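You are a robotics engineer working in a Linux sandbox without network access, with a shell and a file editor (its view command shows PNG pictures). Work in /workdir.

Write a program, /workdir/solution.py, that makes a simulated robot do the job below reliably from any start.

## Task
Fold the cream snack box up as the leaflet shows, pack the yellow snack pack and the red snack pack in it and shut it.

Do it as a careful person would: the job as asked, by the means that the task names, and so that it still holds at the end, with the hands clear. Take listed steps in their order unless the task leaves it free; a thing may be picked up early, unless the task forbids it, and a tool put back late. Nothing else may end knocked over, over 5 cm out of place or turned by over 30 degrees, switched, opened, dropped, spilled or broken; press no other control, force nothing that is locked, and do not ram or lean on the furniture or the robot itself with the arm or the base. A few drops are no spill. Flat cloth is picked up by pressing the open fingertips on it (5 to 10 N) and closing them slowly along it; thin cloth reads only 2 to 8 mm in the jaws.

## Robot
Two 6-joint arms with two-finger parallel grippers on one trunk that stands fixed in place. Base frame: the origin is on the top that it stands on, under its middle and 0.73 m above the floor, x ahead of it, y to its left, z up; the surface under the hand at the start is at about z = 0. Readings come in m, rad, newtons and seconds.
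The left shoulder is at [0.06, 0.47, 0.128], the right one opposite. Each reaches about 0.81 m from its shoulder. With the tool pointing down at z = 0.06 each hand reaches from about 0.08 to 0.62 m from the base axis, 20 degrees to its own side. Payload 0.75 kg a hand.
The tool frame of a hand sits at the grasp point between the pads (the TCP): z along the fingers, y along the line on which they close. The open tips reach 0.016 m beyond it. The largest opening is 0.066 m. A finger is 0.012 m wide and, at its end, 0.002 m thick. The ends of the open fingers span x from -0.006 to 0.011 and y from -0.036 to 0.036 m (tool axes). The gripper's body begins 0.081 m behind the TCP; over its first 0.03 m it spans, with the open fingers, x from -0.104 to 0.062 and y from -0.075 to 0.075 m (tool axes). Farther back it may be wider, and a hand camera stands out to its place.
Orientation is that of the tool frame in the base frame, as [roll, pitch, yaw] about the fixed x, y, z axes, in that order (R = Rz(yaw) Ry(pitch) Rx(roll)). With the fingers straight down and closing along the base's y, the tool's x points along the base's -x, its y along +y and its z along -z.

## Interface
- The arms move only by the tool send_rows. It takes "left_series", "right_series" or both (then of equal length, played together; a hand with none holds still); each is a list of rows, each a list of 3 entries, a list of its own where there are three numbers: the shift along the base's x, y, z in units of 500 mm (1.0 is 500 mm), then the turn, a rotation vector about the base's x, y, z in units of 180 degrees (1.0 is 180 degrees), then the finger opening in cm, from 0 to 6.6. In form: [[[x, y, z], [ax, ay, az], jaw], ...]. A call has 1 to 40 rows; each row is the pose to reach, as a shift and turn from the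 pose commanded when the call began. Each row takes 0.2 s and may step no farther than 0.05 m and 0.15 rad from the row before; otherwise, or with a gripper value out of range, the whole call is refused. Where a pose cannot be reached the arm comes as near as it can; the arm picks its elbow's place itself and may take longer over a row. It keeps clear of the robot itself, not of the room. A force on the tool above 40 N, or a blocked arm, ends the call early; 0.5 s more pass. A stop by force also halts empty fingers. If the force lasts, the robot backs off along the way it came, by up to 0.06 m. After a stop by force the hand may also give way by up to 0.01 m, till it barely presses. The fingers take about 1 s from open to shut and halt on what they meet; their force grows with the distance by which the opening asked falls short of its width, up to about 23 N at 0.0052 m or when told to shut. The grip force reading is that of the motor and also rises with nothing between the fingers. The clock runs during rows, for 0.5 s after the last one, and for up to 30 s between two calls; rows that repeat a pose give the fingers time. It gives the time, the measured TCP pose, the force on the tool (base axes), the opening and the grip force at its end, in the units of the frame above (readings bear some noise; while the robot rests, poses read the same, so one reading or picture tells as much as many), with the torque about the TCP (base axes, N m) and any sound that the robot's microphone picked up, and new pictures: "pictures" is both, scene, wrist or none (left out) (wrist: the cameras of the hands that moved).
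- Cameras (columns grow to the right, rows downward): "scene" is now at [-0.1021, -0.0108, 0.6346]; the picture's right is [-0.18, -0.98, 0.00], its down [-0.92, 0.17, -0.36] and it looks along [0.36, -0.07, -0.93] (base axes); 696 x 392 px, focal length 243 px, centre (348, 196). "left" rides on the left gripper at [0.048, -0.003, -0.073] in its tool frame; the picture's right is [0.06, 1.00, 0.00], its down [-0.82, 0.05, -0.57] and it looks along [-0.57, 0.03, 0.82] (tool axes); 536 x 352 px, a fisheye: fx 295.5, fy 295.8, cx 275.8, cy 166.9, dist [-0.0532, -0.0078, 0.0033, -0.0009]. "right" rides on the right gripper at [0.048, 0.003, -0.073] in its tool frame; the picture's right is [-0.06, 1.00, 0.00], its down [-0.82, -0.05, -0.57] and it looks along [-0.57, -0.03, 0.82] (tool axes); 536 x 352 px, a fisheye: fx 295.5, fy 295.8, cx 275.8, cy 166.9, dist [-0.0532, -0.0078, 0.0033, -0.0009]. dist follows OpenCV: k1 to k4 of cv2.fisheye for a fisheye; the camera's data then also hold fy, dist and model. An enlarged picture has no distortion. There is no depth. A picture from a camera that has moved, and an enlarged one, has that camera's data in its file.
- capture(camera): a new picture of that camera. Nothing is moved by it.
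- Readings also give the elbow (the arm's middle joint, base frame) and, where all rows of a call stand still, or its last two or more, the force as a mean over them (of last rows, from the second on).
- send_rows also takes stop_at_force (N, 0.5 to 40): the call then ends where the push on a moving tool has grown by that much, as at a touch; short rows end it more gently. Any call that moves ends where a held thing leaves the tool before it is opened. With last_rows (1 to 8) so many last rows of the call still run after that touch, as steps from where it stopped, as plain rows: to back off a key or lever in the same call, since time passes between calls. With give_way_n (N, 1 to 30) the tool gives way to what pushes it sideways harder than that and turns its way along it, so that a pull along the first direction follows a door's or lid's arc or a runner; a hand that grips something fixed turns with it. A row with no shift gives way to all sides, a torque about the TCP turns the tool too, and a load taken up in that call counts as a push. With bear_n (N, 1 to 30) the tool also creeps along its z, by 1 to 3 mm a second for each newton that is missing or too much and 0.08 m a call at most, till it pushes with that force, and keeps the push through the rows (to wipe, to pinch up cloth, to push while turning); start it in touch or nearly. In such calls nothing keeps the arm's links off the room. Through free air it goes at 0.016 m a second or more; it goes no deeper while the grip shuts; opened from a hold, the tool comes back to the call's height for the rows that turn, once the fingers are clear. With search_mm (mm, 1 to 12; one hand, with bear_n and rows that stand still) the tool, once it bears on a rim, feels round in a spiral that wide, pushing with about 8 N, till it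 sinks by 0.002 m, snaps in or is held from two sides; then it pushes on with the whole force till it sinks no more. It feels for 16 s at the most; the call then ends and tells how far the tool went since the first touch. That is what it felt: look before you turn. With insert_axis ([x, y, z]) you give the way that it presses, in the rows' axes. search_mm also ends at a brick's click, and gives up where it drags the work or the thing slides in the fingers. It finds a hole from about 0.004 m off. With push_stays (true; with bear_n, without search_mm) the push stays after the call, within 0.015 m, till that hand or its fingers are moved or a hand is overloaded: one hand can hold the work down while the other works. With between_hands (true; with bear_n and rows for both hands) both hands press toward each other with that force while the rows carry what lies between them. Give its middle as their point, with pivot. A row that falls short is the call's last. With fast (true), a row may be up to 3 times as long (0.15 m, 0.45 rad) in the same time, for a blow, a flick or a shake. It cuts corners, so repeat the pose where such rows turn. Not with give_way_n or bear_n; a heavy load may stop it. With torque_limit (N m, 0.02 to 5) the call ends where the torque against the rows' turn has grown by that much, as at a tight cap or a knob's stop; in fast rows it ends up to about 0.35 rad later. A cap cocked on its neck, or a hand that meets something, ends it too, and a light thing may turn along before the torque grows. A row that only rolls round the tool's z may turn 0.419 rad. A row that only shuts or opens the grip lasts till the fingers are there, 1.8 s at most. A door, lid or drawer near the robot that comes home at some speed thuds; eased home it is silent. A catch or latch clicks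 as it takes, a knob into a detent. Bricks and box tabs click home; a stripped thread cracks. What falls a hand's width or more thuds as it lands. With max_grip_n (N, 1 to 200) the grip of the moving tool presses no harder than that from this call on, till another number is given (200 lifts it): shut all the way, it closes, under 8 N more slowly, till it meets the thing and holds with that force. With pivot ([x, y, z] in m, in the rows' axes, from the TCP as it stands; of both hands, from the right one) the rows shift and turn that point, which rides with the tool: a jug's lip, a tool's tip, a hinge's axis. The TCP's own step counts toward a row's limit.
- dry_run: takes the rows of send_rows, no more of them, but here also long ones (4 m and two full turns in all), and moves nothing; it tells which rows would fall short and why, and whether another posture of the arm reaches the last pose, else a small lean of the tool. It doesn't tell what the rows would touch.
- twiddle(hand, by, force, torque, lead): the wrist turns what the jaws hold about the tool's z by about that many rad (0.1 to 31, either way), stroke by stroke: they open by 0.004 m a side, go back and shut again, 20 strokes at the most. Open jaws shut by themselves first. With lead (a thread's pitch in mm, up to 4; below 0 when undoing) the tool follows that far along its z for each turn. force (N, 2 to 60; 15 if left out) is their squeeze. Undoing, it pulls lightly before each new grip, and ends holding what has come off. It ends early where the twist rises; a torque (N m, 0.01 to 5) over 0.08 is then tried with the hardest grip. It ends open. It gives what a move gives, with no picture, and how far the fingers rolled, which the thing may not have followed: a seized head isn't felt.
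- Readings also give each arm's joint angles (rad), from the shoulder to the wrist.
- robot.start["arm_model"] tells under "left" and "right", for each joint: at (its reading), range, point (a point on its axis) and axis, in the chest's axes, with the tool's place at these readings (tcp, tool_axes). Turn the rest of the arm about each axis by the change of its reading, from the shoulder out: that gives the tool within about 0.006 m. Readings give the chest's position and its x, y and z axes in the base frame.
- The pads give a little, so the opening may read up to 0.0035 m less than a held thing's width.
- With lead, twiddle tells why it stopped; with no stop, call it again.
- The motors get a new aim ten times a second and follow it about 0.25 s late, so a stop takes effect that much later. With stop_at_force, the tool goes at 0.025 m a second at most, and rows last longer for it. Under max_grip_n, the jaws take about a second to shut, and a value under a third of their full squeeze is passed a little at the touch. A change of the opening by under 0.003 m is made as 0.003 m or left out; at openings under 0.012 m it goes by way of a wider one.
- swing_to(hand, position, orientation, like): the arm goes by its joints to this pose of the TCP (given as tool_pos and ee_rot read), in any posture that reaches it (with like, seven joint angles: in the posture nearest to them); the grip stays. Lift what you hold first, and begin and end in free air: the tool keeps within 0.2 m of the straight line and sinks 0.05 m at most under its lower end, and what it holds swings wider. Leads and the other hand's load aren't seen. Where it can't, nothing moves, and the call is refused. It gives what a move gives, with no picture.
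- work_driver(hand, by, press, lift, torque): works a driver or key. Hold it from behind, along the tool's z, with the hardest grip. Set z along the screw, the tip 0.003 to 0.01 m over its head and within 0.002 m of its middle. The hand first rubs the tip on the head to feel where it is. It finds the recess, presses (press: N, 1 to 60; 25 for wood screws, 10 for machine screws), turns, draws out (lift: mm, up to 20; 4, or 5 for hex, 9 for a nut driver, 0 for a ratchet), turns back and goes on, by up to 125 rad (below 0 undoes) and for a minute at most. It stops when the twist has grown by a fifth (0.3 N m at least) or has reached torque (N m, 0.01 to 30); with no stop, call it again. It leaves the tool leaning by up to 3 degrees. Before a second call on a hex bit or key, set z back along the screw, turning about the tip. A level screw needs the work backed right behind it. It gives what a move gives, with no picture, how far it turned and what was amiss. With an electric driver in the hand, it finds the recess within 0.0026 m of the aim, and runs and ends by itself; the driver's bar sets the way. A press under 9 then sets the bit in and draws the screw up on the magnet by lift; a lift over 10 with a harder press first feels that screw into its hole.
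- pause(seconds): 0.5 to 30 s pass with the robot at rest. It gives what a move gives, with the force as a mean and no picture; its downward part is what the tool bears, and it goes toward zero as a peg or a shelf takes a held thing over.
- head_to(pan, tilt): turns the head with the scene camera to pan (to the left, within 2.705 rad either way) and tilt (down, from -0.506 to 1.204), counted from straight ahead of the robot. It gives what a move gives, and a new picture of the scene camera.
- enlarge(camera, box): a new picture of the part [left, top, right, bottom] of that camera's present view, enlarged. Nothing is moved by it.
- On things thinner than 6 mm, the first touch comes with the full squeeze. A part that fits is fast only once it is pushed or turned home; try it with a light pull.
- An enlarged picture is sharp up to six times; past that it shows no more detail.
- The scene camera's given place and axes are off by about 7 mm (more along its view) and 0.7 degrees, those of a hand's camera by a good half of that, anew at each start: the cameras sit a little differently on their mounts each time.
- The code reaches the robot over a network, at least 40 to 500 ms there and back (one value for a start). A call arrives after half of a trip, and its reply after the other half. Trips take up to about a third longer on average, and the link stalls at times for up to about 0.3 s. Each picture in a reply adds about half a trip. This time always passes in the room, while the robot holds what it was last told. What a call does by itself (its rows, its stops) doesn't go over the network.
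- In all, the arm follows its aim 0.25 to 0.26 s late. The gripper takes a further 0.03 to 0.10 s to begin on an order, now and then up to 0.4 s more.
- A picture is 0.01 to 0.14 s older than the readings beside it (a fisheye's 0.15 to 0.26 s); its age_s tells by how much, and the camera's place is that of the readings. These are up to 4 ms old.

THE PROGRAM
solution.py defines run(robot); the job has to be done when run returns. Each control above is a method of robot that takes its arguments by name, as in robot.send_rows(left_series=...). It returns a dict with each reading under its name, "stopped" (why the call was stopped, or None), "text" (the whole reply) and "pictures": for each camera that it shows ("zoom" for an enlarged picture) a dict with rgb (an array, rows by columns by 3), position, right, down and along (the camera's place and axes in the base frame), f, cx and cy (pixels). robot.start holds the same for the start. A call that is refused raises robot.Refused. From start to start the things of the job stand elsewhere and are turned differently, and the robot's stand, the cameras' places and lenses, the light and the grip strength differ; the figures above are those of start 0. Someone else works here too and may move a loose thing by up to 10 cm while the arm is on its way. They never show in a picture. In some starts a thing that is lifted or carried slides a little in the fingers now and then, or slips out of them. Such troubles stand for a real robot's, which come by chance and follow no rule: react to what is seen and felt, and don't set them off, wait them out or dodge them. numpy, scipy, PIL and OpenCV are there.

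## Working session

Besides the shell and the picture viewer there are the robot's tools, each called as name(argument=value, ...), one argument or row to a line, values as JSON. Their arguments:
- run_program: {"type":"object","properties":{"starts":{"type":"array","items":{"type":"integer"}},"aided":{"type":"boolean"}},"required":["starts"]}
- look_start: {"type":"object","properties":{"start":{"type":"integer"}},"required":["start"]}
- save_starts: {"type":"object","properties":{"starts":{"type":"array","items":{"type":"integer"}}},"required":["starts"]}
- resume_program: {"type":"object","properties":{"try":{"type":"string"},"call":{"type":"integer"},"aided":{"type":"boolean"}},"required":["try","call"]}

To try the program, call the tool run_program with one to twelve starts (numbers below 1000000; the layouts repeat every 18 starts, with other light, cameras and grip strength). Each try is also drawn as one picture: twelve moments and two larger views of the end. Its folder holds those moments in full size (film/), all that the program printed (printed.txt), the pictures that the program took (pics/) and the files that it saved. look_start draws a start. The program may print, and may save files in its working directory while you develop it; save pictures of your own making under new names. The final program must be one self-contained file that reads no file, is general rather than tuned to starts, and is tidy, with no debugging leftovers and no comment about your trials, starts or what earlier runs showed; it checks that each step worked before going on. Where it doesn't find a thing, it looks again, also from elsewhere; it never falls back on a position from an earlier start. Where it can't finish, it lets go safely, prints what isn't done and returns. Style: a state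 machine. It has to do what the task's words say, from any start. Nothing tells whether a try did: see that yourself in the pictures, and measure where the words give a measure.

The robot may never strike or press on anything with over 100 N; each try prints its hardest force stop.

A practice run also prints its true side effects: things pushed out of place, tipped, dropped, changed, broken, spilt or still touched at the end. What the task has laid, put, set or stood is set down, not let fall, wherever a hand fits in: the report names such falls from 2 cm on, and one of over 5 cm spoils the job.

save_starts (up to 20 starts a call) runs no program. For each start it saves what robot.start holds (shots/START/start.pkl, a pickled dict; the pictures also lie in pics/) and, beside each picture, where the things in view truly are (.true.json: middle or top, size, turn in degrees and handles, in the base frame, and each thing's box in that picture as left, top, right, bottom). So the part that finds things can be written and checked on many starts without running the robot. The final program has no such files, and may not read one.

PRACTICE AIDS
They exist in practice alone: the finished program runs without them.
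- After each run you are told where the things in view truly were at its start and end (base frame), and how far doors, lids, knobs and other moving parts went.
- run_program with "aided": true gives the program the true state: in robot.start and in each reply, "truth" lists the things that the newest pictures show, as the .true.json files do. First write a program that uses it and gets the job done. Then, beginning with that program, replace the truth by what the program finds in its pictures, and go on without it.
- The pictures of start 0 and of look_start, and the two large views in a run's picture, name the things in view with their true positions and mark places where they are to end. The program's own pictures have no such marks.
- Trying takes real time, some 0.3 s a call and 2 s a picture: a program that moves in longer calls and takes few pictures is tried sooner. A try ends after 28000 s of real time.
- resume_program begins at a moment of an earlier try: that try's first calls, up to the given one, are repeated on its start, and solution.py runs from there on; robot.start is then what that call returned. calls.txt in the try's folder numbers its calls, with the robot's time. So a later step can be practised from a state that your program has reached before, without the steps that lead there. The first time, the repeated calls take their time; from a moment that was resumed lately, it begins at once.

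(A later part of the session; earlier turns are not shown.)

```bash
cd /workdir; cat src/e_eyes.py
```

```text
# ---------------------------------------------------------------- finding the other things

PACK, BOARD, LEAFLET = np.array([54, 122, 22]) * MM, np.array([190, 170, 9]) * MM, np.array([420, 193, 265]) * MM
LABEL, LABEL_OFF = np.array([44, 40]) * MM, 21 * MM
LABEL_LINES = np.array([(14.5, 12.5, 2.5), (18, 4, 2.5), (11, -6.5, 4), (7, -15, 2.5)]) * MM  # half length, height, half height
COLOURS = {'yellow': lambda r, g, b: np.minimum(r, g) - b - 1.5 * np.maximum(r - g - .3, 0), 'red': lambda r, g, b: r - np.maximum(g, b)}


def polygon(corners, spacing, closed=True):
    """Points along the sides of a polygon, and the tangents there."""
    corners = np.array(corners, float)
    sides = [(a, b, int(np.linalg.norm(b - a) / spacing)) for a, b in zip(corners, np.roll(corners, -1, 0))][:None if closed else -1]
    return (np.vstack([a + (b - a) * (np.arange(n)[:, None] + .5) / n for a, b, n in sides]),
            np.vstack([np.tile(unit(b - a), (n, 1)) for a, b, n in sides]))


SHAPES = {'board': polygon(np.array([(-.5, -.5, 1), (.5, -.5, 1), (.5, .5, 1), (-.5, .5, 1)]) * BOARD, .012),
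          'leaflet': polygon(np.array([(-.5, -.05, .9), (-.5, -.5, 0), (.5, -.5, 0), (.5, -.05, .9)]) * LEAFLET, .012, False),
          'edge': polygon([(0, -.5, 0), (0, .5, 0)], .012, False)}


def solids_of(name, place):
    centre, R = place * [1, 1, 0], about(2, place[2])
    if name == 'board':
        return [(centre + Z * BOARD[2] / 2, R, BOARD / 2)]
    slope, size = np.degrees(np.arctan2(LEAFLET[1] / 2, LEAFLET[2])), np.array([LEAFLET[0], 6 * MM, np.hypot(LEAFLET[1] / 2, LEAFLET[2])])
    return [(centre + R @ (LEAFLET * [0, s / 4, .5]), R @ turn(X, s * slope), size / 2) for s in (1, -1)]


def colourful(rgb, colour):
    return COLOURS[colour](*np.moveaxis(np.log(rgb + np.float32(12)), -1, 0))


def labels(view, colour, on_table):
    """Points of the table's area at which a label of this colour may lie, likeliest first."""
    rgb, points = view.top(np.array([.15, 0, .028]), .55, 3 * MM)
    level = cv2.GaussianBlur(colourful(rgb, colour), (0, 0), 3.5) * (on_table(points) > 0)
    peaks = np.argwhere((level == cv2.dilate(level, np.ones((21, 21)))) & (level > .4))
    return [points[i, j] for i, j in sorted(peaks, key=lambda peak: -level[tuple(peak)])[:4]]


def read_label(view, colour, near):
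    """The pack whose label lies near this point, at its height, as a solid; None if there is none."""
    step = .5 * MM
    rgb, points = view.top(near, .06, step)
    level = colourful(rgb, colour)
    peak = np.quantile(level, .95)
    mask = cv2.morphologyEx(np.uint8(level > .72 * peak), cv2.MORPH_CLOSE, np.ones((5, 5)))
    outlines = cv2.findContours(mask, cv2.RETR_EXTERNAL, cv2.CHAIN_APPROX_NONE)[0]
    if peak < .6 or not outlines:
        return None
    mask = cv2.drawContours(0 * mask, [max(outlines, key=cv2.contourArea)], 0, 1, -1)
    pixels = np.argwhere(cv2.morphologyEx(mask, cv2.MORPH_OPEN, cv2.getStructuringElement(cv2.MORPH_ELLIPSE, (17, 17))))
    if not .8 < len(pixels) * step ** 2 / LABEL.prod() < 1.25:
        return None
    offsets = (pixels - pixels.mean(0)) @ [step, 1j * step]
    yaws = np.angle(-(offsets ** 4).sum()) / 4 + np.arange(4) * np.pi / 2
    ink, local = -level[tuple(pixels.T)], offsets * np.exp(-1j * yaws)[:, None]
    inner = np.abs(np.stack([local[0].real, local[0].imag])).max(0) < 18 * MM
    text = np.any([(np.abs(local.real) < length) & (np.abs(local.imag - y) < height) for length, y, height in LABEL_LINES], 0)
    match = [np.corrcoef(ink[inner], lines[inner])[0, 1] for lines in text]
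    R = about(2, yaws[np.argmax(match)])
    return (points[tuple(pixels.T)].mean(0) + R @ [0, LABEL_OFF, -PACK[2] / 2], R, PACK / 2) if max(match) > .25 else None


# ---------------------------------------------------------------- what is known of the scene

HEAD_TILT = 1.2
ANYWHERE = places(np.arange(-.05, .4, .015), np.arange(-.42, .43, .015), np.radians(np.arange(0, 360, 5)))
CALIBRATION_SPREAD = np.r_[[.04] * 6, [.012] * 3, [.003] * 3, [.008] * 3]
CORNERS = np.array(list(itertools.product((-1, 1), repeat=3)))
ROUND = unit([way for way in itertools.product((-1, 0, 1), repeat=3) if any(way)])
BODIES = [centre + CORNERS * (size + 4 * MM) @ axes.T for centre, axes, size in ROBOT] + [
    (x, y, 0) + np.vstack([about(2, np.arange(16) * np.pi / 8) @ (radius + 8 * MM, 0, z) for z in (0, top)]) for x, y, radius, top in POSTS]
FINGERS_IN_VIEW = np.int32([[(186, 98), (192, 145), (146, 352), (0, 352), (0, 168)], [(358, 98), (355, 145), (410, 352), (536, 352), (536, 168)]])


def balls(centres, radii):
    return (centres[:, None] + radii[:, None, None] * ROUND).reshape(-1, 3)


class World:
    """The box, the solids of the other things and the table's edges, kept up by looking."""

    def __init__(self, rig):
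        self.rig, self.box, self.things, self.spots = rig, None, {'unseen': [(Z * .1, np.eye(3), np.array([1, 1, .17]))]}, {}
        self.edges = [(-X, .065)]  # the robot's foot stands on the table, so it reaches back that far
        self.mount, self.head = np.zeros(6), None

    def imagined(self, box):
        world = copy.copy(self)
        world.box = box
        return world

    def but(self, *names):
        return [solid for name, solids in self.things.items() if name not in names for solid in solids]

    def on_table(self, points):
        """How far inside the table's edges each point lies."""
        return np.min([limit - points @ normal for normal, limit in self.edges], 0)

    def hide_robot(self, view, arms):
        for body in BODIES:
            view.hide(body)
        for arm in arms:
            at = spheres(arm.side, arm.joints() + arm.offset, arm.opening()) + arm.shift
            view.hide(balls(np.array([SHOULDER[arm.side], at[-len(UPPER_AT) - 1]]), np.array([.06, .05])))
            for part in slice(0, FINGERS, 2), slice(1, FINGERS, 2), slice(FINGERS, WHOLE_HAND), slice(WHOLE_HAND - 1, -len(UPPER_AT)):
                view.hide(balls(at[part], RADII[part] + 4 * MM))

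    def head_view(self, picture):
        view = View(picture)
        view.p, view.R = view.pose(self.mount)
        self.hide_robot(view, self.rig.arms)
        return view

    def wide(self, pan=None):
        reply = self.rig.call('capture', camera='scene') if pan is None else self.rig.call('head_to', pan=pan, tilt=HEAD_TILT)
        self.head = self.head_view(reply['pictures']['scene'])
        return self.head

    def zoom(self, points, margin):
        u, size = self.head.project(points), self.head.rgb.shape[1::-1]
        u, margin = np.column_stack([u.real, u.imag]), margin / self.head.pixel(points.mean(0))
        low = np.clip(u.min(0) - margin, 0, np.subtract(size, 40))
        corners = np.r_[low, np.clip(u.max(0) + margin, low + 40, size)]
        return self.head_view(self.rig.call('enlarge', camera='scene', box=[int(v) for v in corners])['pictures']['zoom'])

    def hand_picture(self, arm):
        """A picture of the hand's camera, and where that camera is said to sit from the fingertips."""
        self.rig.call('pause', seconds=.5)
        picture = self.rig.call('capture', camera=arm.side)['pictures'][arm.side]
        (p, R), (eye, axes) = arm.reading(), View.given(picture)
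        return picture, (eye - p) @ R - Z * TIP, R.T @ axes

    def hand_view(self, arm):
        (picture, eye, axes), (p, R) = self.hand_picture(arm), arm.pose()
        view = View(picture, p + R @ eye, R @ axes)
        view.p, view.R = view.pose(arm.mount)
        cv2.fillPoly(view.free, FINGERS_IN_VIEW, 0)
        self.hide_robot(view, [self.rig.other(arm)])
        return view, (arm.joints(), eye, axes)

    def find_blank(self):
        """Find the flat blank, and take the head camera's true height and tilt from it."""
        for pan in 0, .5, -.5:
            box = search_box(self.wide(pan), Box(.15, 0., 0.), ANYWHERE, .015, 40)
            if Outline(self.head, box).share(self.head)[0] > .55:
                self.wide(0)
                view, fixed = self.zoom(box.corners(), .025), np.zeros(len(CREASES))
                box, _ = refine(view, box, np.r_[PLACE_SPREAD * 9, fixed, np.zeros(6)], (12, 8, 5))
                box, _ = refine(view, box, np.r_[PLACE_SPREAD * 9, fixed, .005, .005, .008, .01, .01, .01], (8, 5, 3, 2, 2))
                if Outline(view, box).share(view)[0] > .75:
                    p, R = View.given(view.picture)
                    self.box, self.mount = box, np.r_[(view.p - p) @ R, rotvec(R.T @ view.R)]
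                    return
        raise Retry('the flat box is nowhere to be seen')

    def find_surroundings(self):
        view, self.things, self.spots, self.edges = self.wide(), {}, {}, self.edges[:1]
        lines = np.array([(d * np.cos(a), d * np.sin(a), a) for a in np.radians(np.arange(-18, 19, 1.5)) for d in np.arange(.2, .6, .01)])
        for score, place in search(view, *SHAPES['edge'], lines, .01, 6):
            normal = about(2, place[2]) @ X
            if score > .6 and self.box.centre @ normal < place[:2] @ normal[:2] - .05:
                self.edges.append((normal, place[:2] @ normal[:2]))
        self.find_thing('leaflet', places(np.arange(.25, .65, .012), np.arange(-.55, .55, .012), np.radians(np.arange(-130, -49, 4))))
        for colour in COLOURS:
            self.find_pack(colour)
        x, y, _ = np.mean([self.things[colour][0][0] for colour in COLOURS], 0)
        near = np.arange(-.12, .12, .012)
        self.find_thing('board', places(x + near, y + near, np.radians(np.arange(0, 180, 5))))

    def find_thing(self, name, candidates):
        """Take the best of these places for the thing, if it shows there clearly better than where it was.

        Where another place fits it about as well, that is kept clear of too.
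        """
        candidates = candidates[self.on_table(candidates) > .06]
        if len(candidates):
            (score, place), *others = search(self.head, *SHAPES[name], candidates, .012, 4)
            known = search(self.head, *SHAPES[name], self.spots[name][None], 3 * MM, 1)[0][0] if name in self.spots else 0
            if score > max(.55, known + .25):
                rivals = [other for fit, other in others if fit > score - .04 and .04 < np.linalg.norm((other - place)[:2]) < .2]
                self.spots[name], self.things[name] = place, [solid for at in [place] + rivals[:1] for solid in solids_of(name, at)]

    def nearby(self, view, box):
        """The box where it best fits, should someone have moved it."""
        return search_box(view, box, around(box.state()[:3], .012, 10, .17), .012)

    def look(self, expected=None):
        """Bring the box's state up to date; a step may have left its creases as expected or as they were."""
        guesses, loose = [self.box] + ([self.box.bent(expected)] if expected else []), expected or {}
        shown = ['floor'] + [name for name in CREASES if self.box.corners([name])[:, 2].max() > .01] + [
            name for crease in loose for name in family(crease)]
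        self.wide()
        for attempt, enough in enumerate((.72, .68, .64, .6)):
            view = self.zoom(np.vstack([box.corners(PANELS if attempt else shown) for box in guesses]), .03)
            view.learn_card(guesses[0])
            box = max((fit_box(view, guess, loose) for guess in guesses), key=lambda box: Outline(view, box).score(view))
            if Outline(view, box).share(view)[0] > enough:
                break
            guesses = [search_box(self.head, guess, ANYWHERE, .015, 40) if attempt == 1 else self.nearby(self.head, guess) for guess in guesses]
            loose = CREASES if attempt else loose
        else:
            raise Retry('the box is not to be made out')
        self.box = box
        for name, place in list(self.spots.items()):
            self.find_thing(name, around(place, .012, 9, .2))

    def follow(self, guess, loose):
        """Bring the box's place and a few creases up to date while the hands are at it."""
        self.wide()
        view = self.zoom(guess.corners(), .04)
        view.learn_card(guess)
        box = fit_box(view, guess, loose, {name: angle for name, angle in guess.angles.items() if name not in loose})
        self.box = box if Outline(view, box).share(view)[0] > .6 else guess

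    def confirm(self):
        """Make sure, just before touching it, that the box has not been moved."""
        view = self.wide()
        moved = self.nearby(view, self.box)
        if (np.abs(moved.corners(['floor']) - self.box.corners(['floor'])).max() > 5 * MM
                and Outline(view, moved).score(view, .6) > Outline(view, self.box).score(view, .6) + 15):
            self.box = moved
            raise Retry('the box has been moved')

    def rest_height(self, point):
        """How high the face lies on which a pack at this point rests."""
        if self.in_box(point):
            return CARD
        return BOARD[2] * ('board' not in self.things or distance(point * [1, 1, 0], self.things['board']) < .01)

    def packed(self):
        return [colour for colour in COLOURS if colour in self.things and self.in_box(self.things[colour][0][0])]

    def in_box(self, point):
        return bool((np.abs((point - self.box.centre) @ self.box.R)[:2] < (.094, .085)).all())

    def across_box(self, colour):
        return (self.things[colour][0][0] - self.box.centre) @ self.box.R[:, 0]

    def well_laid(self, colour):
        """Whether the pack lies lengthwise in one half of the box, clear of where the wings and the flap go."""
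        centre, axes, size = self.things[colour][0]
        x, y, _ = ((centre + np.array([(1, 1, 0), (1, -1, 0), (-1, 1, 0), (-1, -1, 0)]) * size @ axes.T - self.box.centre) @ self.box.R).T
        return bool((x * np.sign(x.mean())).min() > -6 * MM and np.abs(x).max() < .084 and y.min() > -.064 and y.max() < .088)

    def find_pack(self, colour):
        for pan in None, .5, -.5:
            for point in labels(self.wide(pan), colour, self.on_table):
                point = point * [1, 1, 0] + Z * (self.rest_height(point) + PACK[2])
                pack = read_label(self.zoom(point[None], .07), colour, point)
                if pack:
                    self.things[colour] = [pack]
                    return pan and self.wide(0)
        self.wide(0)
        raise Retry(f'the {colour} snack pack is nowhere to be seen')

    def viewpoints(self, arm, used, count):
        """Postures, as unlike as may be, in which the flat blank tells the hand's camera well where it is."""
        view, (_, eye, axes) = self.hand_view(arm)
        aims = np.array([(*self.box.at(x, y), far) for x in (-70, 70) for y in (-140, -50, 50) for far in (.2, .28)])
        R, aims = np.repeat(POKERS[0], len(aims), 0), np.tile(aims, (len(POKERS[0]), 1))
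        cameras = aims[:, :3] - R @ axes @ unit([0, -.2, 1]) * aims[:, 3:]
        q = solve(arm.side, cameras - R @ eye, R)
        at = spheres(arm.side, q, OPEN)
        fit = (strain(q) < .6) & (at[:, 0, 2] > .055) & (np.min([own_room(at), room(at, self.but()), headroom(at)], 0) > .04)
        points, out, _ = (part[~RIM_CREASE][::2] for part in self.box.rim())
        rays = points - cameras[fit, None]
        view.p, view.R, view.free[:] = np.zeros(3), np.eye(3), 1
        cv2.fillPoly(view.free, FINGERS_IN_VIEW, 0)
        seen = view.read(view.free, view.project(rays @ (R @ axes)[fit])) * np.all([from_robot(points - rays * t) > .01 for t in (.03, .15, .3)], 0)
        normals = unit(np.cross(rays, np.cross(Z, out))) * (seen / np.linalg.norm(rays, axis=-1))[..., None]
        J = np.concatenate([normals, np.cross(rays, normals)], -1) * view.picture['f']
        doubt = np.sqrt(np.linalg.inv(np.swapaxes(J, 1, 2) @ J + np.eye(6)).diagonal(0, 1, 2)[:, :3].sum(1))
        q = q[fit][doubt < max(1.2 * MM, np.quantile(doubt, .25) if len(doubt) else 0)]
        if len(q) < count:
            raise Retry('a hand cannot get a view of the box')
        picks = list(used) or [q[np.argmin(np.linalg.norm(q - q.mean(0), axis=1))]]
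        while len(picks) < len(used) + count:
            picks.append(q[np.argmax(np.linalg.norm((q[:, None] - picks) * [1.5, 1.5, 1.5, .8, 1, .4], axis=-1).min(1))])
        return picks[len(used):]

    def sight(self, arm):
        """Where the hand's camera truly is, told by the flat blank in its picture; None if it doesn't show."""
        view, reading = self.hand_view(arm)
        outline, (p, R), fits = Outline(view, self.box), (view.p, view.R), []
        turns = np.radians(places(np.arange(-8, 8.1), np.arange(-8, 8.1), np.arange(-8, 8.1, 2)))
        u = view.project(outline.points[::2], np.hstack([0 * turns, turns]))
        scores = view.edges(u, outline.normals[::2], 4, .1).sum(1)
        for _ in range(4):
            best = turns[np.argmax(scores)]
            scores[np.abs(turns - best).max(1) < .04] = -np.inf
            view.p, view.R = p, R @ matrix(best)
            _, information = refine(view, self.box, np.r_[np.zeros(3 + len(CREASES)), [.012] * 3, [.05] * 3], (14, 10, 7, 5, 3, 2, 2))
            outline = Outline(view, self.box)
            fits.append((outline.score(view), *outline.share(view), view.p, view.R, information))
        _, share, points, p, R, information = max(fits, key=lambda fit: fit[0])
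        view.p, view.R = p, R
        if share > .8 and points > 50:
            spread = np.linalg.inv(information) / 2 + np.diag([.4 * MM] * 3 + [.002] * 3) ** 2
            return *reading, p, R, np.linalg.inv(np.linalg.cholesky(spread))


def calibrate(arm, sights):
    """Fit the offsets of the arm's joints, base and camera to its sights; returns how badly each is met."""
    q, eye, axes, seen_at, seen_axes, weights = map(np.array, zip(*sights))

    def misses(x):
        *_, p, R = links(arm.side, q + x[:6])
        p, R = p + x[6:9] + apply(R, eye + axes @ x[9:12]), R @ axes @ matrix(x[12:])
        back = np.swapaxes(seen_axes, 1, 2)
        return apply(weights, np.hstack([apply(back, p - seen_at), rotvec(back @ R)]))

    x = least_squares(lambda x: np.r_[misses(x).ravel(), x / CALIBRATION_SPREAD], np.r_[arm.offset, arm.shift, arm.mount],
                      loss='soft_l1', f_scale=2, x_scale=CALIBRATION_SPREAD).x
    held = arm.joints_for(arm.p, arm.R)
    arm.offset, arm.shift, arm.mount = np.split(x, [6, 9])
    arm.p, arm.R = arm.pose_at(held)
    return np.sqrt((misses(x) ** 2).mean(1))
```

```bash
cd /workdir; cat src/d_see.py; cat mk.sh lg.sh; cat dev/sub.py
```

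```text
# ---------------------------------------------------------------- pictures
# Pixels and directions in a picture are complex numbers: column + 1j * row.

DIRECTIONS = 12


class View:
    """A picture, the camera that took it, and the edges in it."""

    def __init__(self, picture, p=None, R=None):
        self.picture, self.rgb = picture, np.ascontiguousarray(picture['rgb'])
        self.p, self.R = self.given(picture) if p is None else (p, R)
        self.free = np.ones(self.rgb.shape[:2], np.uint8)
        self.bare, self.shadows, self.fields = np.zeros(self.free.shape, np.float32), 0, {}

    def slopes(self):
        """For each direction of a normal, the squared slopes across a short stretch of edge, along it, and broadly across it."""
        light, steps, slopes = np.log(self.rgb + np.float32(25)), np.arange(-5., 6), []
        broad = cv2.GaussianBlur(light, (0, 0), 2.5)
        broad = np.gradient(broad, axis=1), np.gradient(broad, axis=0)
        for angle in np.arange(DIRECTIONS) * np.pi / DIRECTIONS:
            u = (steps + 1j * steps[:, None]) * np.exp(-1j * angle)
            bell = np.exp(-(u.real / .85) ** 2 / 2 - (u.imag / 2.2) ** 2 / 2)
            images = [cv2.filter2D(light, -1, np.float32(bell * v / (bell * v * v).sum())) for v in (u.real, u.imag)]
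            images.append(cv2.addWeighted(broad[0], np.cos(angle), broad[1], np.sin(angle), 0))
            slopes.append([cv2.transform(image * image, np.ones((1, 3))) for image in images])
        return np.swapaxes(slopes, 0, 1)

    def learn_card(self, box):
        """Mark what is clearly bluer than the card is here, and so cannot be card; from now on, pass over the soft edges of shadows."""
        self.shadows = 1
        light = np.log(cv2.GaussianBlur(self.rgb, (0, 0), 1) + np.float32(8))
        warmth, u = light[..., 0] - light[..., 2], self.project(np.array([box.at(x, y, 3) for x in range(-80, 81, 16) for y in range(-72, 73, 16)]))
        card = np.quantile(self.read(warmth, u), .35)
        self.bare = np.clip((card - .16 - cv2.dilate(warmth, np.ones((3, 3)))) / .08, 0, 1) * self.free

    @staticmethod
    def given(picture):
        axes = np.column_stack([picture[axis] for axis in ('right', 'down', 'along')])
        return np.array(picture['position'], float), matrix(rotvec(axes))

    def pose(self, mount):
        """The camera's pose once it is shifted and turned a little in its own axes."""
        return self.p + mount[..., :3] @ self.R.T, self.R @ matrix(mount[..., 3:])

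    def project(self, points, mount=None):
        p, R = (self.p, self.R) if mount is None else self.pose(mount)
        d, lens = (points - p[..., None, :]) @ R, self.picture
        u = d[..., 0] + 1j * d[..., 1]
        if lens.get('model') == 'fisheye':
            angle = np.minimum(np.arctan2(np.abs(u), d[..., 2]), 1.5)
            u = u / (np.abs(u) + 1e-12) * angle * np.polyval([*lens['dist'][::-1], 1], angle ** 2)
        else:
            u = u / np.maximum(d[..., 2], 1e-3)
        return u.real * lens['f'] + lens['cx'] - .5 + 1j * (u.imag * lens.get('fy', lens['f']) + lens['cy'] - .5)

    def pixel(self, point):
        """How long a pixel is at that point."""
        return np.linalg.norm(point - self.p) / self.picture['f']

    def normals(self, points, tangents):
        return 1j * np.exp(1j * np.angle(self.project(points + tangents * 1e-4) - self.project(points)))

    @staticmethod
    def read(image, u):
        flat = u.ravel()
        flat = np.r_[flat, np.zeros(-len(flat) % 1024)].reshape(-1, 1024)
        values = cv2.remap(image, np.float32(flat.real), np.float32(flat.imag), cv2.INTER_LINEAR)
        return values.reshape(flat.size, *image.shape[2:])[:u.size].reshape(u.shape + image.shape[2:])

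    def edges(self, u, normals, blur=0., faint=.035):
        """How clearly an edge with this normal runs through each pixel: 1 at most, below 0 if it runs across."""
        if (blur, faint) not in self.fields:
            across, along, broad = self.slopes
            fields = (np.maximum(across - broad * self.shadows, 0) - along) / (across + along + faint ** 2) * self.free
            fields = [cv2.GaussianBlur(field, (0, 0), blur) * (1 + .5 * blur * blur) ** .5 for field in fields] if blur else fields
            self.fields[blur, faint] = np.minimum(np.pad(fields, ((0, 0), (2, 2), (0, 0))), 1).reshape(-1, self.free.shape[1])
        rows, k = len(self.free), np.round(np.angle(normals) / np.pi * DIRECTIONS) % DIRECTIONS
        return self.read(self.fields[blur, faint], u.real + 1j * (np.clip(u.imag, -1, rows) + 2 + k * (rows + 4)))

    def hide(self, points):
        """Mark what the convex body round these points covers."""
        u = self.project(points[(points - self.p) @ self.R[:, 2] > .03])
        if len(u):
            cv2.fillConvexPoly(self.free, cv2.convexHull(np.int32(np.column_stack([u.real, u.imag]))), 0)

    def top(self, centre, reach, step):
        """The level plane through the centre as seen from above, rows along x; and its points."""
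        steps = np.arange(-reach, reach, step)
        points = centre + steps[:, None, None] * X + steps[:, None] * Y
        return self.read(self.rgb, self.project(points)), points


# ---------------------------------------------------------------- the box in a picture

PLACE_SPREAD = np.array([.01, .01, .05])
RANGES = {name: range(-50 if 'ear' in name else -4, 70 if name == 'front wall' else 126, 2) for name in CREASES}
SCANS = ([{name: RANGES[name]} for name in CREASES if name.endswith('side')]
         + [{'front wall': range(0, 70, 5), 'inner wall': range(-6, 100, 6)}, {'back wall': range(0, 94, 4), 'lid': range(-3, 99, 3)}]
         + [{name: RANGES[name]} for name in CREASES if not name.endswith('side')])
FLAT_LOW, FLAT_HIGH = (np.array([pick(outline, 0) for *_, outline in PANELS.values()])[:, None] * MM for pick in (np.min, np.max))


class Outline:
    """The card's edges as a view would show them: where the face ends, and how wide the cut face is beside it."""

    def __init__(self, view, box):
        points, out, inner = box.rim()
        self.side = np.sign(((view.p - points) * inner).sum(-1))[..., None]
        self.points, self.tangents = self.face(box), np.cross(inner, out)
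        self.at, self.normals = view.project(self.points), view.normals(self.points, self.tangents)
        band = view.project(points - inner * self.side * CARD / 2) - self.at
        self.band = self.normals * (band / self.normals).real * (((view.p - points) * out).sum(-1) > 0) * ~RIM_CREASE
        R, t = box.moves()
        start, eye = ((p - t[..., None, :]) @ R - Z * CARD / 2 for p in (self.points[..., None, :, :], view.p))
        part = start[..., 2:] / (start[..., 2:] - eye[..., 2:] + 1e-12)
        hit = (start + (eye - start) * part)[..., :2]
        hidden = (((hit > FLAT_LOW) & (hit < FLAT_HIGH)).all(-1) & (part[..., 0] > .002) & (part[..., 0] < 1)).any(-2)
        bends = np.stack([box.yaw * 0] + [np.abs(box.angles[name]) for name in CREASES], -1)[..., RIM_PANEL]
        weight = np.float32(~hidden * view.read(view.free, self.at) * np.where(RIM_CREASE, bends > 35, 1))
        self.weight = weight / np.maximum(self.crowd(weight, RIM_SPACING * MM / view.pixel(points.reshape(-1, 3).mean(0))), 1)
        self.astray = view.read(view.bare, view.project(points - out * 3 * MM))

    def crowd(self, weight, spacing):
        """How many edges run through each point's place in the picture; together they count as one."""
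        at = np.complex64(self.at)
        apart = (at[..., None, :] - at[..., None]) * np.complex64(self.normals.conj()[..., None])
        near = np.maximum(1 - np.abs(apart.real) / 3.5, 0) * np.maximum(1 - np.abs(apart.imag) / np.float32(2 * spacing), 0)
        return (near @ weight[..., None])[..., 0] / 2

    def face(self, box):
        points, out, inner = box.rim()
        return points + (inner * self.side - out * (self.side > 0) * RIM_CREASE[:, None]) * CARD / 2

    def clarity(self, view, blur=0.):
        return (view.edges(self.at, self.normals, blur) + view.edges(self.at + self.band, self.normals, blur)) / 2

    def score(self, view, blur=0.):
        """Edges that show count for this outline; those that fail to, and card where there is none, against it."""
        return (self.weight * (self.clarity(view, blur) - .22) - self.astray).sum(-1)

    def share(self, view, names=PANELS):
        """What part of these panels' edges shows where it should, and of how many points."""
        weight = self.weight * np.isin(RIM_PANEL, [list(PANELS).index(name) for name in names])
        return weight @ (self.clarity(view) > .3) / max(weight.sum(), 1), weight.sum()

    def offsets(self, view, reach):
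        """How far along its normal each point's edge was found, and how clearly."""
        steps = np.arange(-reach - 1, reach + 1.1, .5)
        u, normals = self.at[:, None] + self.normals[:, None] * steps, self.normals[:, None]
        profile = sum(np.sqrt(np.maximum(view.edges(v, normals, faint=.15), 0)) for v in (u, u + self.band[:, None])) / 2
        before, here, after = profile[:, :-2], profile[:, 1:-1], profile[:, 2:]
        peaks = (here > before) * (here >= after) * np.minimum(here, .45) * (1 - .5 * (steps[1:-1] / (reach + 1)) ** 2)
        pick = np.arange(len(u)), np.argmax(peaks + .1 * here * (peaks > 0), 1)
        a, b, c = before[pick], here[pick], after[pick]
        return steps[1:-1][pick[1]] + .25 * np.clip((a - c) / (a - 2 * b + c - 1e-9), -1, 1), np.clip(peaks[pick] / .15 - .7, 0, 1)


def refine(view, box, spread, reaches, expected=None):
    """Fit the box's state and then the camera's mount, as far as they have a spread, to the edges.

    The view is moved by the fit. Returns the box and the information matrix of what was fitted.
    """
    free = np.flatnonzero(spread)
    spread, moved = spread[free], np.zeros(6)
    prior = np.r_[(expected or box).state(), moved][free]
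    for reach in reaches:
        outline, state = Outline(view, box), np.r_[box.state(), np.zeros(6)]
        offsets, clear = outline.offsets(view, reach)
        trials = state + np.eye(len(state))[free] * 1e-5
        u = view.project(outline.face(Box.of(trials[:, :-6])), trials[:, -6:])
        J = ((u - outline.at) / outline.normals).real.T / 1e-5
        step, off = np.zeros(len(free)), np.r_[box.state(), moved][free] - prior
        for scale in np.geomspace(reach * .7, max(.5, reach * .12), 6):
            weights = outline.weight * clear / (1 + ((J @ step - offsets) / scale) ** 2) ** 2 / (2 * scale) ** 2
            pull = 1 / (spread ** 2 + (off + step) ** 2 / 4)
            information = J.T @ (J * weights[:, None]) + np.diag(pull)
            step = np.linalg.solve(information, J.T @ (weights * offsets) - pull * off)
        state[free] += step
        box, moved = Box.of(state[:-6]), moved + state[-6:]
        view.p, view.R = view.pose(state[-6:])
    return box, information


def places(xs, ys, yaws):
    return np.stack(np.meshgrid(xs, ys, yaws), -1).reshape(-1, 3)


def around(place, step, n, arm):
    """A grid of places round one, in steps that move a point at that distance from it alike."""
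    steps = np.arange(-n, n + 1) * step
    return place + places(steps, steps, steps / arm)


def search(view, points, tangents, candidates, step, keep):
    """The places, best first and with their scores, at which these edges of a rigid thing show; hidden ones count a little."""
    def scores(trials, blur):
        R = np.swapaxes(about(2, trials[:, 2]), 1, 2)
        at = points @ R + (trials * [1, 1, 0])[:, None]
        u = view.project(at)
        return (view.edges(u, view.normals(at, tangents @ R), round(blur / pixel, 1)) + .35 * (1 - view.read(view.free, u))).mean(1)

    pixel, arm = view.pixel(candidates.mean(0) * [1, 1, 0]), np.linalg.norm(points[:, :2], axis=1).mean()
    coarse, found = np.concatenate([scores(part, step * .6) for part in np.array_split(candidates, len(candidates) // 2000 + 1)]), []
    for _ in range(keep):
        place = candidates[np.argmax(coarse)]
        coarse[np.linalg.norm((candidates - place) * [1, 1, arm], axis=1) < 2.5 * step] = -1
        for fine in step / 2, step / 4, step / 8:
            trials = around(place, fine, 2, arm)
            values = scores(trials, max(fine * .6, pixel / 2))
            place = trials[np.argmax(values)]
        found.append((values.max(), place))
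    return sorted(found, key=lambda pair: -pair[0])


def search_box(view, box, candidates, step, keep=8):
    """The box in the best of these places, its creases as they are."""
    outline = Outline(view, box)
    pick = np.flatnonzero(~RIM_CREASE & (outline.points[:, 2] < .07))[::4]
    found = search(view, (outline.points[pick] - box.centre) @ box.R, outline.tangents[pick] @ box.R, candidates, step, keep)
    return max((box.placed(*place) for _, place in found), key=lambda box: Outline(view, box).score(view, 1.))


def scan(view, box, ranges, reluctance):
    """The box with the angles, out of all these, that fit best; card doesn't go through the table."""
    grid = np.array(list(itertools.product(*ranges.values())), float)
    columns = [3 + CREASES.index(name) for name in ranges]
    states = np.tile(box.state(), (len(grid) + 1, 1))
    states[1:, columns] = grid
    scores = -reluctance * np.minimum(((states - states[0]) / 20) ** 2, 1).sum(1)
    for part in np.array_split(np.arange(len(states)), len(states) // 12 + 1):
        outline = Outline(view, Box.of(states[part]))
        scores[part] += outline.score(view, 1.2 * len(ranges)) - 20 * (outline.points[..., 2].min(1) < -5 * MM)
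    return Box.of(states[np.argmax(scores)])


def fit_box(view, guess, loose, held=None):
    """The box as the view shows it. The loose creases, and those whose panels don't show as guessed, may be anywhere."""
    held = held or held_angles(guess)
    guess = guess.bent({name: 0. for name in CREASES if abs(guess.angles[name]) < 3} | held)
    box = search_box(view, guess, around(guess.state()[:3], 5 * MM, 4, .15), 5 * MM, 2)
    spread = [0. if name in held else 8. if name in loose else 2. if guess.angles[name] else .5 for name in CREASES]
    spread = np.r_[PLACE_SPREAD, spread, np.zeros(6)]
    box, _ = refine(view, box, spread, (6, 4, 3))
    for _ in range(2):
        outline, before = Outline(view, box), box
        unclear = [name for name in CREASES for share, points in [outline.share(view, [name])] if share < .55 and points > 4]
        for ranges in SCANS:
            if set(ranges) & {*loose, *unclear} and not set(ranges) & set(held):
                box = scan(view, box, ranges, 2 if set(ranges) & set(loose) else 5)
        box, _ = refine(view, box, spread, (4, 3, 2))
        if np.abs(box.state() - before.state()).max() < 1.5:
            break
    return box
#!/bin/bash
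# mk.sh 'python lines' [snapshot file]
cd /workdir; cat src/[a-y]_*.py dev/hook.py > solution.py; echo "$1" >> solution.py
[ -n "$2" ] && echo "D.snap='$(base64 -w0 $2)'" >> solution.py
python -c "import ast;ast.parse(open('solution.py').read())"
#!/bin/bash
cd /workdir; R=${R:-$(ls -d runs/* | sort -V | tail -1)}; sed -E 's/ +/ /g; s/\[ /[/g; s/ \]/]/g' $R/log.txt | cut -c1-${W:-200} | tail -${N:-70}; tail -${P:-6} $R/printed.txt | cut -c1-200
def sub(p,*pairs):
    s=open(p).read()
    for a,b in zip(pairs[::2],pairs[1::2]):
        if isinstance(a,tuple):
            i=s.index(a[0]);j=s.index(a[1],i) if a[1] else len(s);s=s[:i]+b+s[j:]
        else:
            assert s.count(a)==1,(p,a,s.count(a));s=s.replace(a,b)
    open(p,'w').write(s)
```

```bash
cd /workdir; ls runs | tail -12; for s in 14 1; do echo == $s; R=runs/077_start$s N=400 W=130 P=0 ./lg.sh | tail -$([ $s = 14 ] && echo 75 || echo 30); done
```

```text
074_start8
075_start6
076_start6
076_start8
077_start0
077_start1
077_start13
077_start14
077_start2
077_start3
078_start6
079_start14
== 14
754 look @205,-6,7 e7,4,0.3 0.90 
754 Carry for Raise P to 184,10,1 0.9 l[0 0]
768 look @185,8,1 e6,4,0.2 0.89 
768 Raise P 0.3 l[-3 -3] r[-3 5]
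790 look B42 L22 LW-2? @185,8,1 e6,4,0.4 0.86 
790 Twist LW 0.0 l[8 -3] r[-1 3]
801 twisted l [-82.7 168.5 149.8] e [-1.2 0.7 0.6] F [-0.6 1.9 0.6] w7 LW112
814 look B41 LW64(66) @185,9,1 e6,4,0.1 0.85 
814 Twist RW 0.4 l[-6 -4] r[0 0]
823 twisted l [84.8 175.3 147.6] e [3.3 1.4 1.2] F [-2.7 1.5 -1.3] w6 RW115 B40
835 look L20 P1(5) RW66(62) @184,9,1 e7,4,0.3 0.82 
835 Carry for Crimp RW to 209,15,-88 1.6 r[0 0]
851 look P4? @212,14,-88 e7,4,0.3 0.89 
851 Crimp RW 0.0 r[0 -10] l[0 0]
860 crimp r [93.1 159.4 136.4] e [1.5 0.8 -1.5] F [0.8 -2.6 1.9] w66 RW66
862 crimp r [89.7 142.9 143.6] e [1.2 1.2 -0.9] F [2.1 -3.3 1.5] w66 RW66
864 crimp r [78.4 142.3 144.] e [0.8 0.6 -0.6] F [-1.9 3.1 0.3] w66 RW66
866 crimp r [69.7 143. 143.6] e [2.9 2.6 -1.5] F [-1.5 -3.2 2.2] w66 RW72
868 crimp r [59.6 142.5 143.8] e [1.2 3.1 -1.7] F [-1.2 -3.9 1.2] w66 RW85
870 crimp r [51.4 142.5 144.4] e [1.9 3.1 -1.] F [-6.5 2.9 0.1] w66 RW96
!! 871 stopped in row 2 (right hand): the held thing left the tool; the commanded pose is now the measured one
873 crimp r [43.5 139.7 145.6] e [-2. -1.4 0.8] F [-2.4 0.8 3.] w50 RW122
!! 874 stopped in row 2 (right hand): the held thing left the tool; the commanded pose is now the measured one
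876 crimp r [36.2 144.1 147.4] e [-3.3 -1.4 4.4] F [1.6 -0.8 2.8] w36 RW139
878 crimp r [35.2 152.2 144.9] e [-1.4 0. 4.7] F [0.5 -1.6 -0.2] w20 RW157
!! 879 stopped in row 2 (right hand): the held thing left the tool; the commanded pose is now the measured one
881 crimp r [34.2 157.2 142.8] e [-2.8 -1.4 5.1] F [1.7 -1.1 1.7] w17 RW160
895 look B43 L22 P1 RW95 @211,11,-87 e5,4,-0.4 0.90 
895 Crimp LW 0.0 l[0 -10] r[0 0]
904 crimp l [-93.5 150.1 141.5] e [-1.6 0.9 -0.6] F [-1.8 -3.7 1.6] w66 LW64
906 crimp l [-89.6 133.3 146.5] e [-0.7 1.3 -1.1] F [-2.2 -2.7 0.5] w66 LW64
908 crimp l [-78.9 133.5 146.7] e [-1. 1.4 -1.] F [3.3 2.7 -0.7] w66 LW65
910 crimp l [-70.6 134.8 146.3] e [-3.4 4.2 -1.9] F [0.8 -2.7 1.5] w66 LW77
912 crimp l [-58.9 131.7 147.4] e [-0.5 2.3 -1.2] F [1.3 -2.4 0.5] w66 LW89
914 crimp l [-50. 132.4 147.7] e [-0.6 3. -0.9] F [6.3 2.4 -0.6] w66 LW99
916 crimp l [-43. 130.6 148.2] e [2.5 -0.5 0.2] F [-2. -4.2 0.1] w51 LW123
!! 917 stopped in row 2 (left hand): the held thing left the tool; the commanded pose is now the measured one
!! 918 stopped in row 1 (left hand): the held thing left the tool; the commanded pose is now the measured one
920 crimp l [-38.2 136. 148.] e [1.3 0.4 1.5] F [-1.6 -2.1 1.8] w36 LW139
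!! 921 stopped in row 2 (left hand): the held thing left the tool; the commanded pose is now the measured one
923 crimp l [-35. 144. 147.7] e [1.6 1.5 3.4] F [-0.7 -2.2 1.3] w19 LW159
925 crimp l [-34. 149.2 147.2] e [2.9 0.1 5.1] F [-1.3 -2.5 2.] w17 LW160
939 look LW95 @206,22,-92 e7,4,0.3 0.88 
939 Carry for Twist P to 180,100,-137 12.0 l[0 0]
951 look RW93? @179,100,-138 e6,4,-0.4 0.83 
951 Twist P 0.3 r[-3 -4] l[-1 3]
961 twisted r [0.3 240.6 137.4] e [0.3 4.1 0.4] F [0.2 -1.7 -2.1] w6 P118 B21
974 look B29 P68 @179,100,-138 e6,4,-0.2 0.85 
978 Pack yellow 0.0 r[0 0]
983 seen [0.5 -0.8 0.] -0.0 r [214. 212.5 65.1] e [-0.1 -0.8 0.1] F [0.6 -1.6 0.8] w66 
990 over r [35.4 10.6 85.4] e [-0.6 0.6 0.4] F [-4.4 -3.7 0.4] w54 
998 look @180,103,-129 e6,5,-0.3 0.88 
1002 Carry for Pack red to 194,35,-114 3.1 l[0 0]
1016 look L20 @192,35,-114 e6,4,0.1 0.92 
1020 Pack red 0.0 r[0 0]
1023 seen [1.5 -0.9 0.] -0.1 r [304.6 125.2 65.6] e [0.6 -0.4 0.6] F [1.7 -0.9 0.3] w66 
1029 over r [-37.1 9.5 85.3] e [-1.1 -0.5 0.3] F [-5. -1.2 1.6] w54 
1037 look @192,35,-114 e6,4,0.1 0.91 
1041 Shut L 0.7 r[-3 0] l[0 7] l[3 0]
1055 lowered r [1. 27.2 113.6] e [1. -0.8 -0.6] F [2.6 -1.3 -0.7] w0 B90 L40 P68
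1059 look RB90(82) T94(80) I85(99) B90(93) L49 P68(72) @176,46,-115 e7,3,-0.0 0.80 
1063 astride l [-2.2 -73.8 117.4] e [1.3 0.2 2.3] F [-1.3 -1.9 -0.3] w43 B90 L62 P75
1065 look RB90(82) T94(80) I85(99) B90(84) L62(94) P75(71) @171,48,-115 e1,7,-0.1 0.83 
1068 tuck l [-4.1 -81. 98.3] e [-0.6 1.3 0.1] F [-3.3 -1.3 -0.6] w43 B90 L69 P78
1075 tuck l [-3.7 -74.8 89.6] e [-0.3 0.2 -0.6] F [-1.6 -0.5 -0.8] w43 B90 L71 P100
1083 tuck l [-2.9 -78.4 64.3] e [0.6 1.2 1.] F [0.7 1.3 -11.3] w42 B90 L81 P104
1085 tuck l [-4.2 -93.9 63.] e [-0.7 1.5 -3.2] F [2.5 0.1 -3.8] w64 B88 L86 P92
1087 tuck l [0.1 -93.9 62.8] e [3.6 2.9 12.1] F [10.3 1.7 -31.] w64 B88 L86 P92
1098 look RB89(83) T94(80) I85(99) B87(95) L87(81) P91(81) @156,66,-100 e5,5,-0.3 0.80 
1098 Carry for PressShut L to 184,65,-100 2.4 l[0 0]
1116 look T94(80) I85(99) B87(96) P91(71) LW95(70) RW94(90) @175,52,-103 e14,4,0.3 0.80 x3
1119 look LB88? RB86? T80? I99? B96? L84? P70? LW70? RW90? @174,50,-103 e14,3,0.3 0.82 
1119 PRINT The box is folded, packed and shut.
END done LS90 RS90 LF90 RF90 LB89 RB89 F90 T94 I85 B87 L86 P91 LW95 RW94
took 2879s, 1119 calls, clock 2621 {'send_rows': 2053, 'swing_to': 56, 'head_to': 5, 'enlarge': 49, 'capture': 166, 'pause': 180}
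== 1
484 look @234,-113,173 e6,4,0.4 0.87 
484 Raise P 0.2 r[3 -3] l[2 5]
TEXT 490 right hand out of reach, approached as far as the arm can: row 1 (row 1: the arm would meet the robot's body; 
490 PRINT While raising the back wall: a pose was out of reach
503 look RW-2? @228,-83,174 e6,3,0.8 0.91 
503 Raise P 0.2 r[3 -3] l[2 5]
TEXT 509 right hand out of reach, approached as far as the arm can: row 1 (row 1: the arm would meet the robot's body; 
509 PRINT While raising the back wall: a pose was out of reach
522 look @223,-56,175 e6,3,0.8 0.91 
522 Raise P 0.2 r[3 -3] l[2 5]
545 look @223,-54,175 e5,3,0.8 0.92 
545 Raise P 0.2 r[3 -3] l[2 5]
568 look @223,-54,175 e5,3,0.8 0.92 
568 Raise P 0.2 r[3 -3] l[2 5]
591 look @223,-54,175 e5,3,0.8 0.93 
591 Raise P 0.2 r[3 -3] l[2 5]
614 look @223,-54,175 e5,3,0.7 0.93 
614 Raise P 0.2 r[3 -3] l[2 5]
637 look RW0? @223,-54,175 e6,3,0.7 0.92 
637 Raise P 0.2 r[3 -3] l[2 5]
660 look RW-2? @223,-54,175 e6,3,0.7 0.91 
660 Raise P 0.2 r[3 -3] l[2 5]
683 look @222,-54,175 e6,3,0.8 0.93 
683 Raise P 0.2 r[3 -3] l[2 5]
706 look RW0? @223,-53,175 e6,3,0.7 0.92 
706 Raise P 0.2 r[3 -3] l[2 5]
729 look @223,-53,175 e5,2,0.6 0.92 
733 PRINT Stopped, as it went wrong too often. Not done: raising the back wall; folding the wings in; folding the flap in; packing
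END back LS90 RS91 LF90 RF90 LB88 RB88 F90 T81 I98 B0 L-0 P0 LW0 RW0
took 2106s, 733 calls, clock 2062 {'send_rows': 1557, 'swing_to': 49, 'head_to': 5, 'enlarge': 35, 'capture': 112, 'pause': 136}
```

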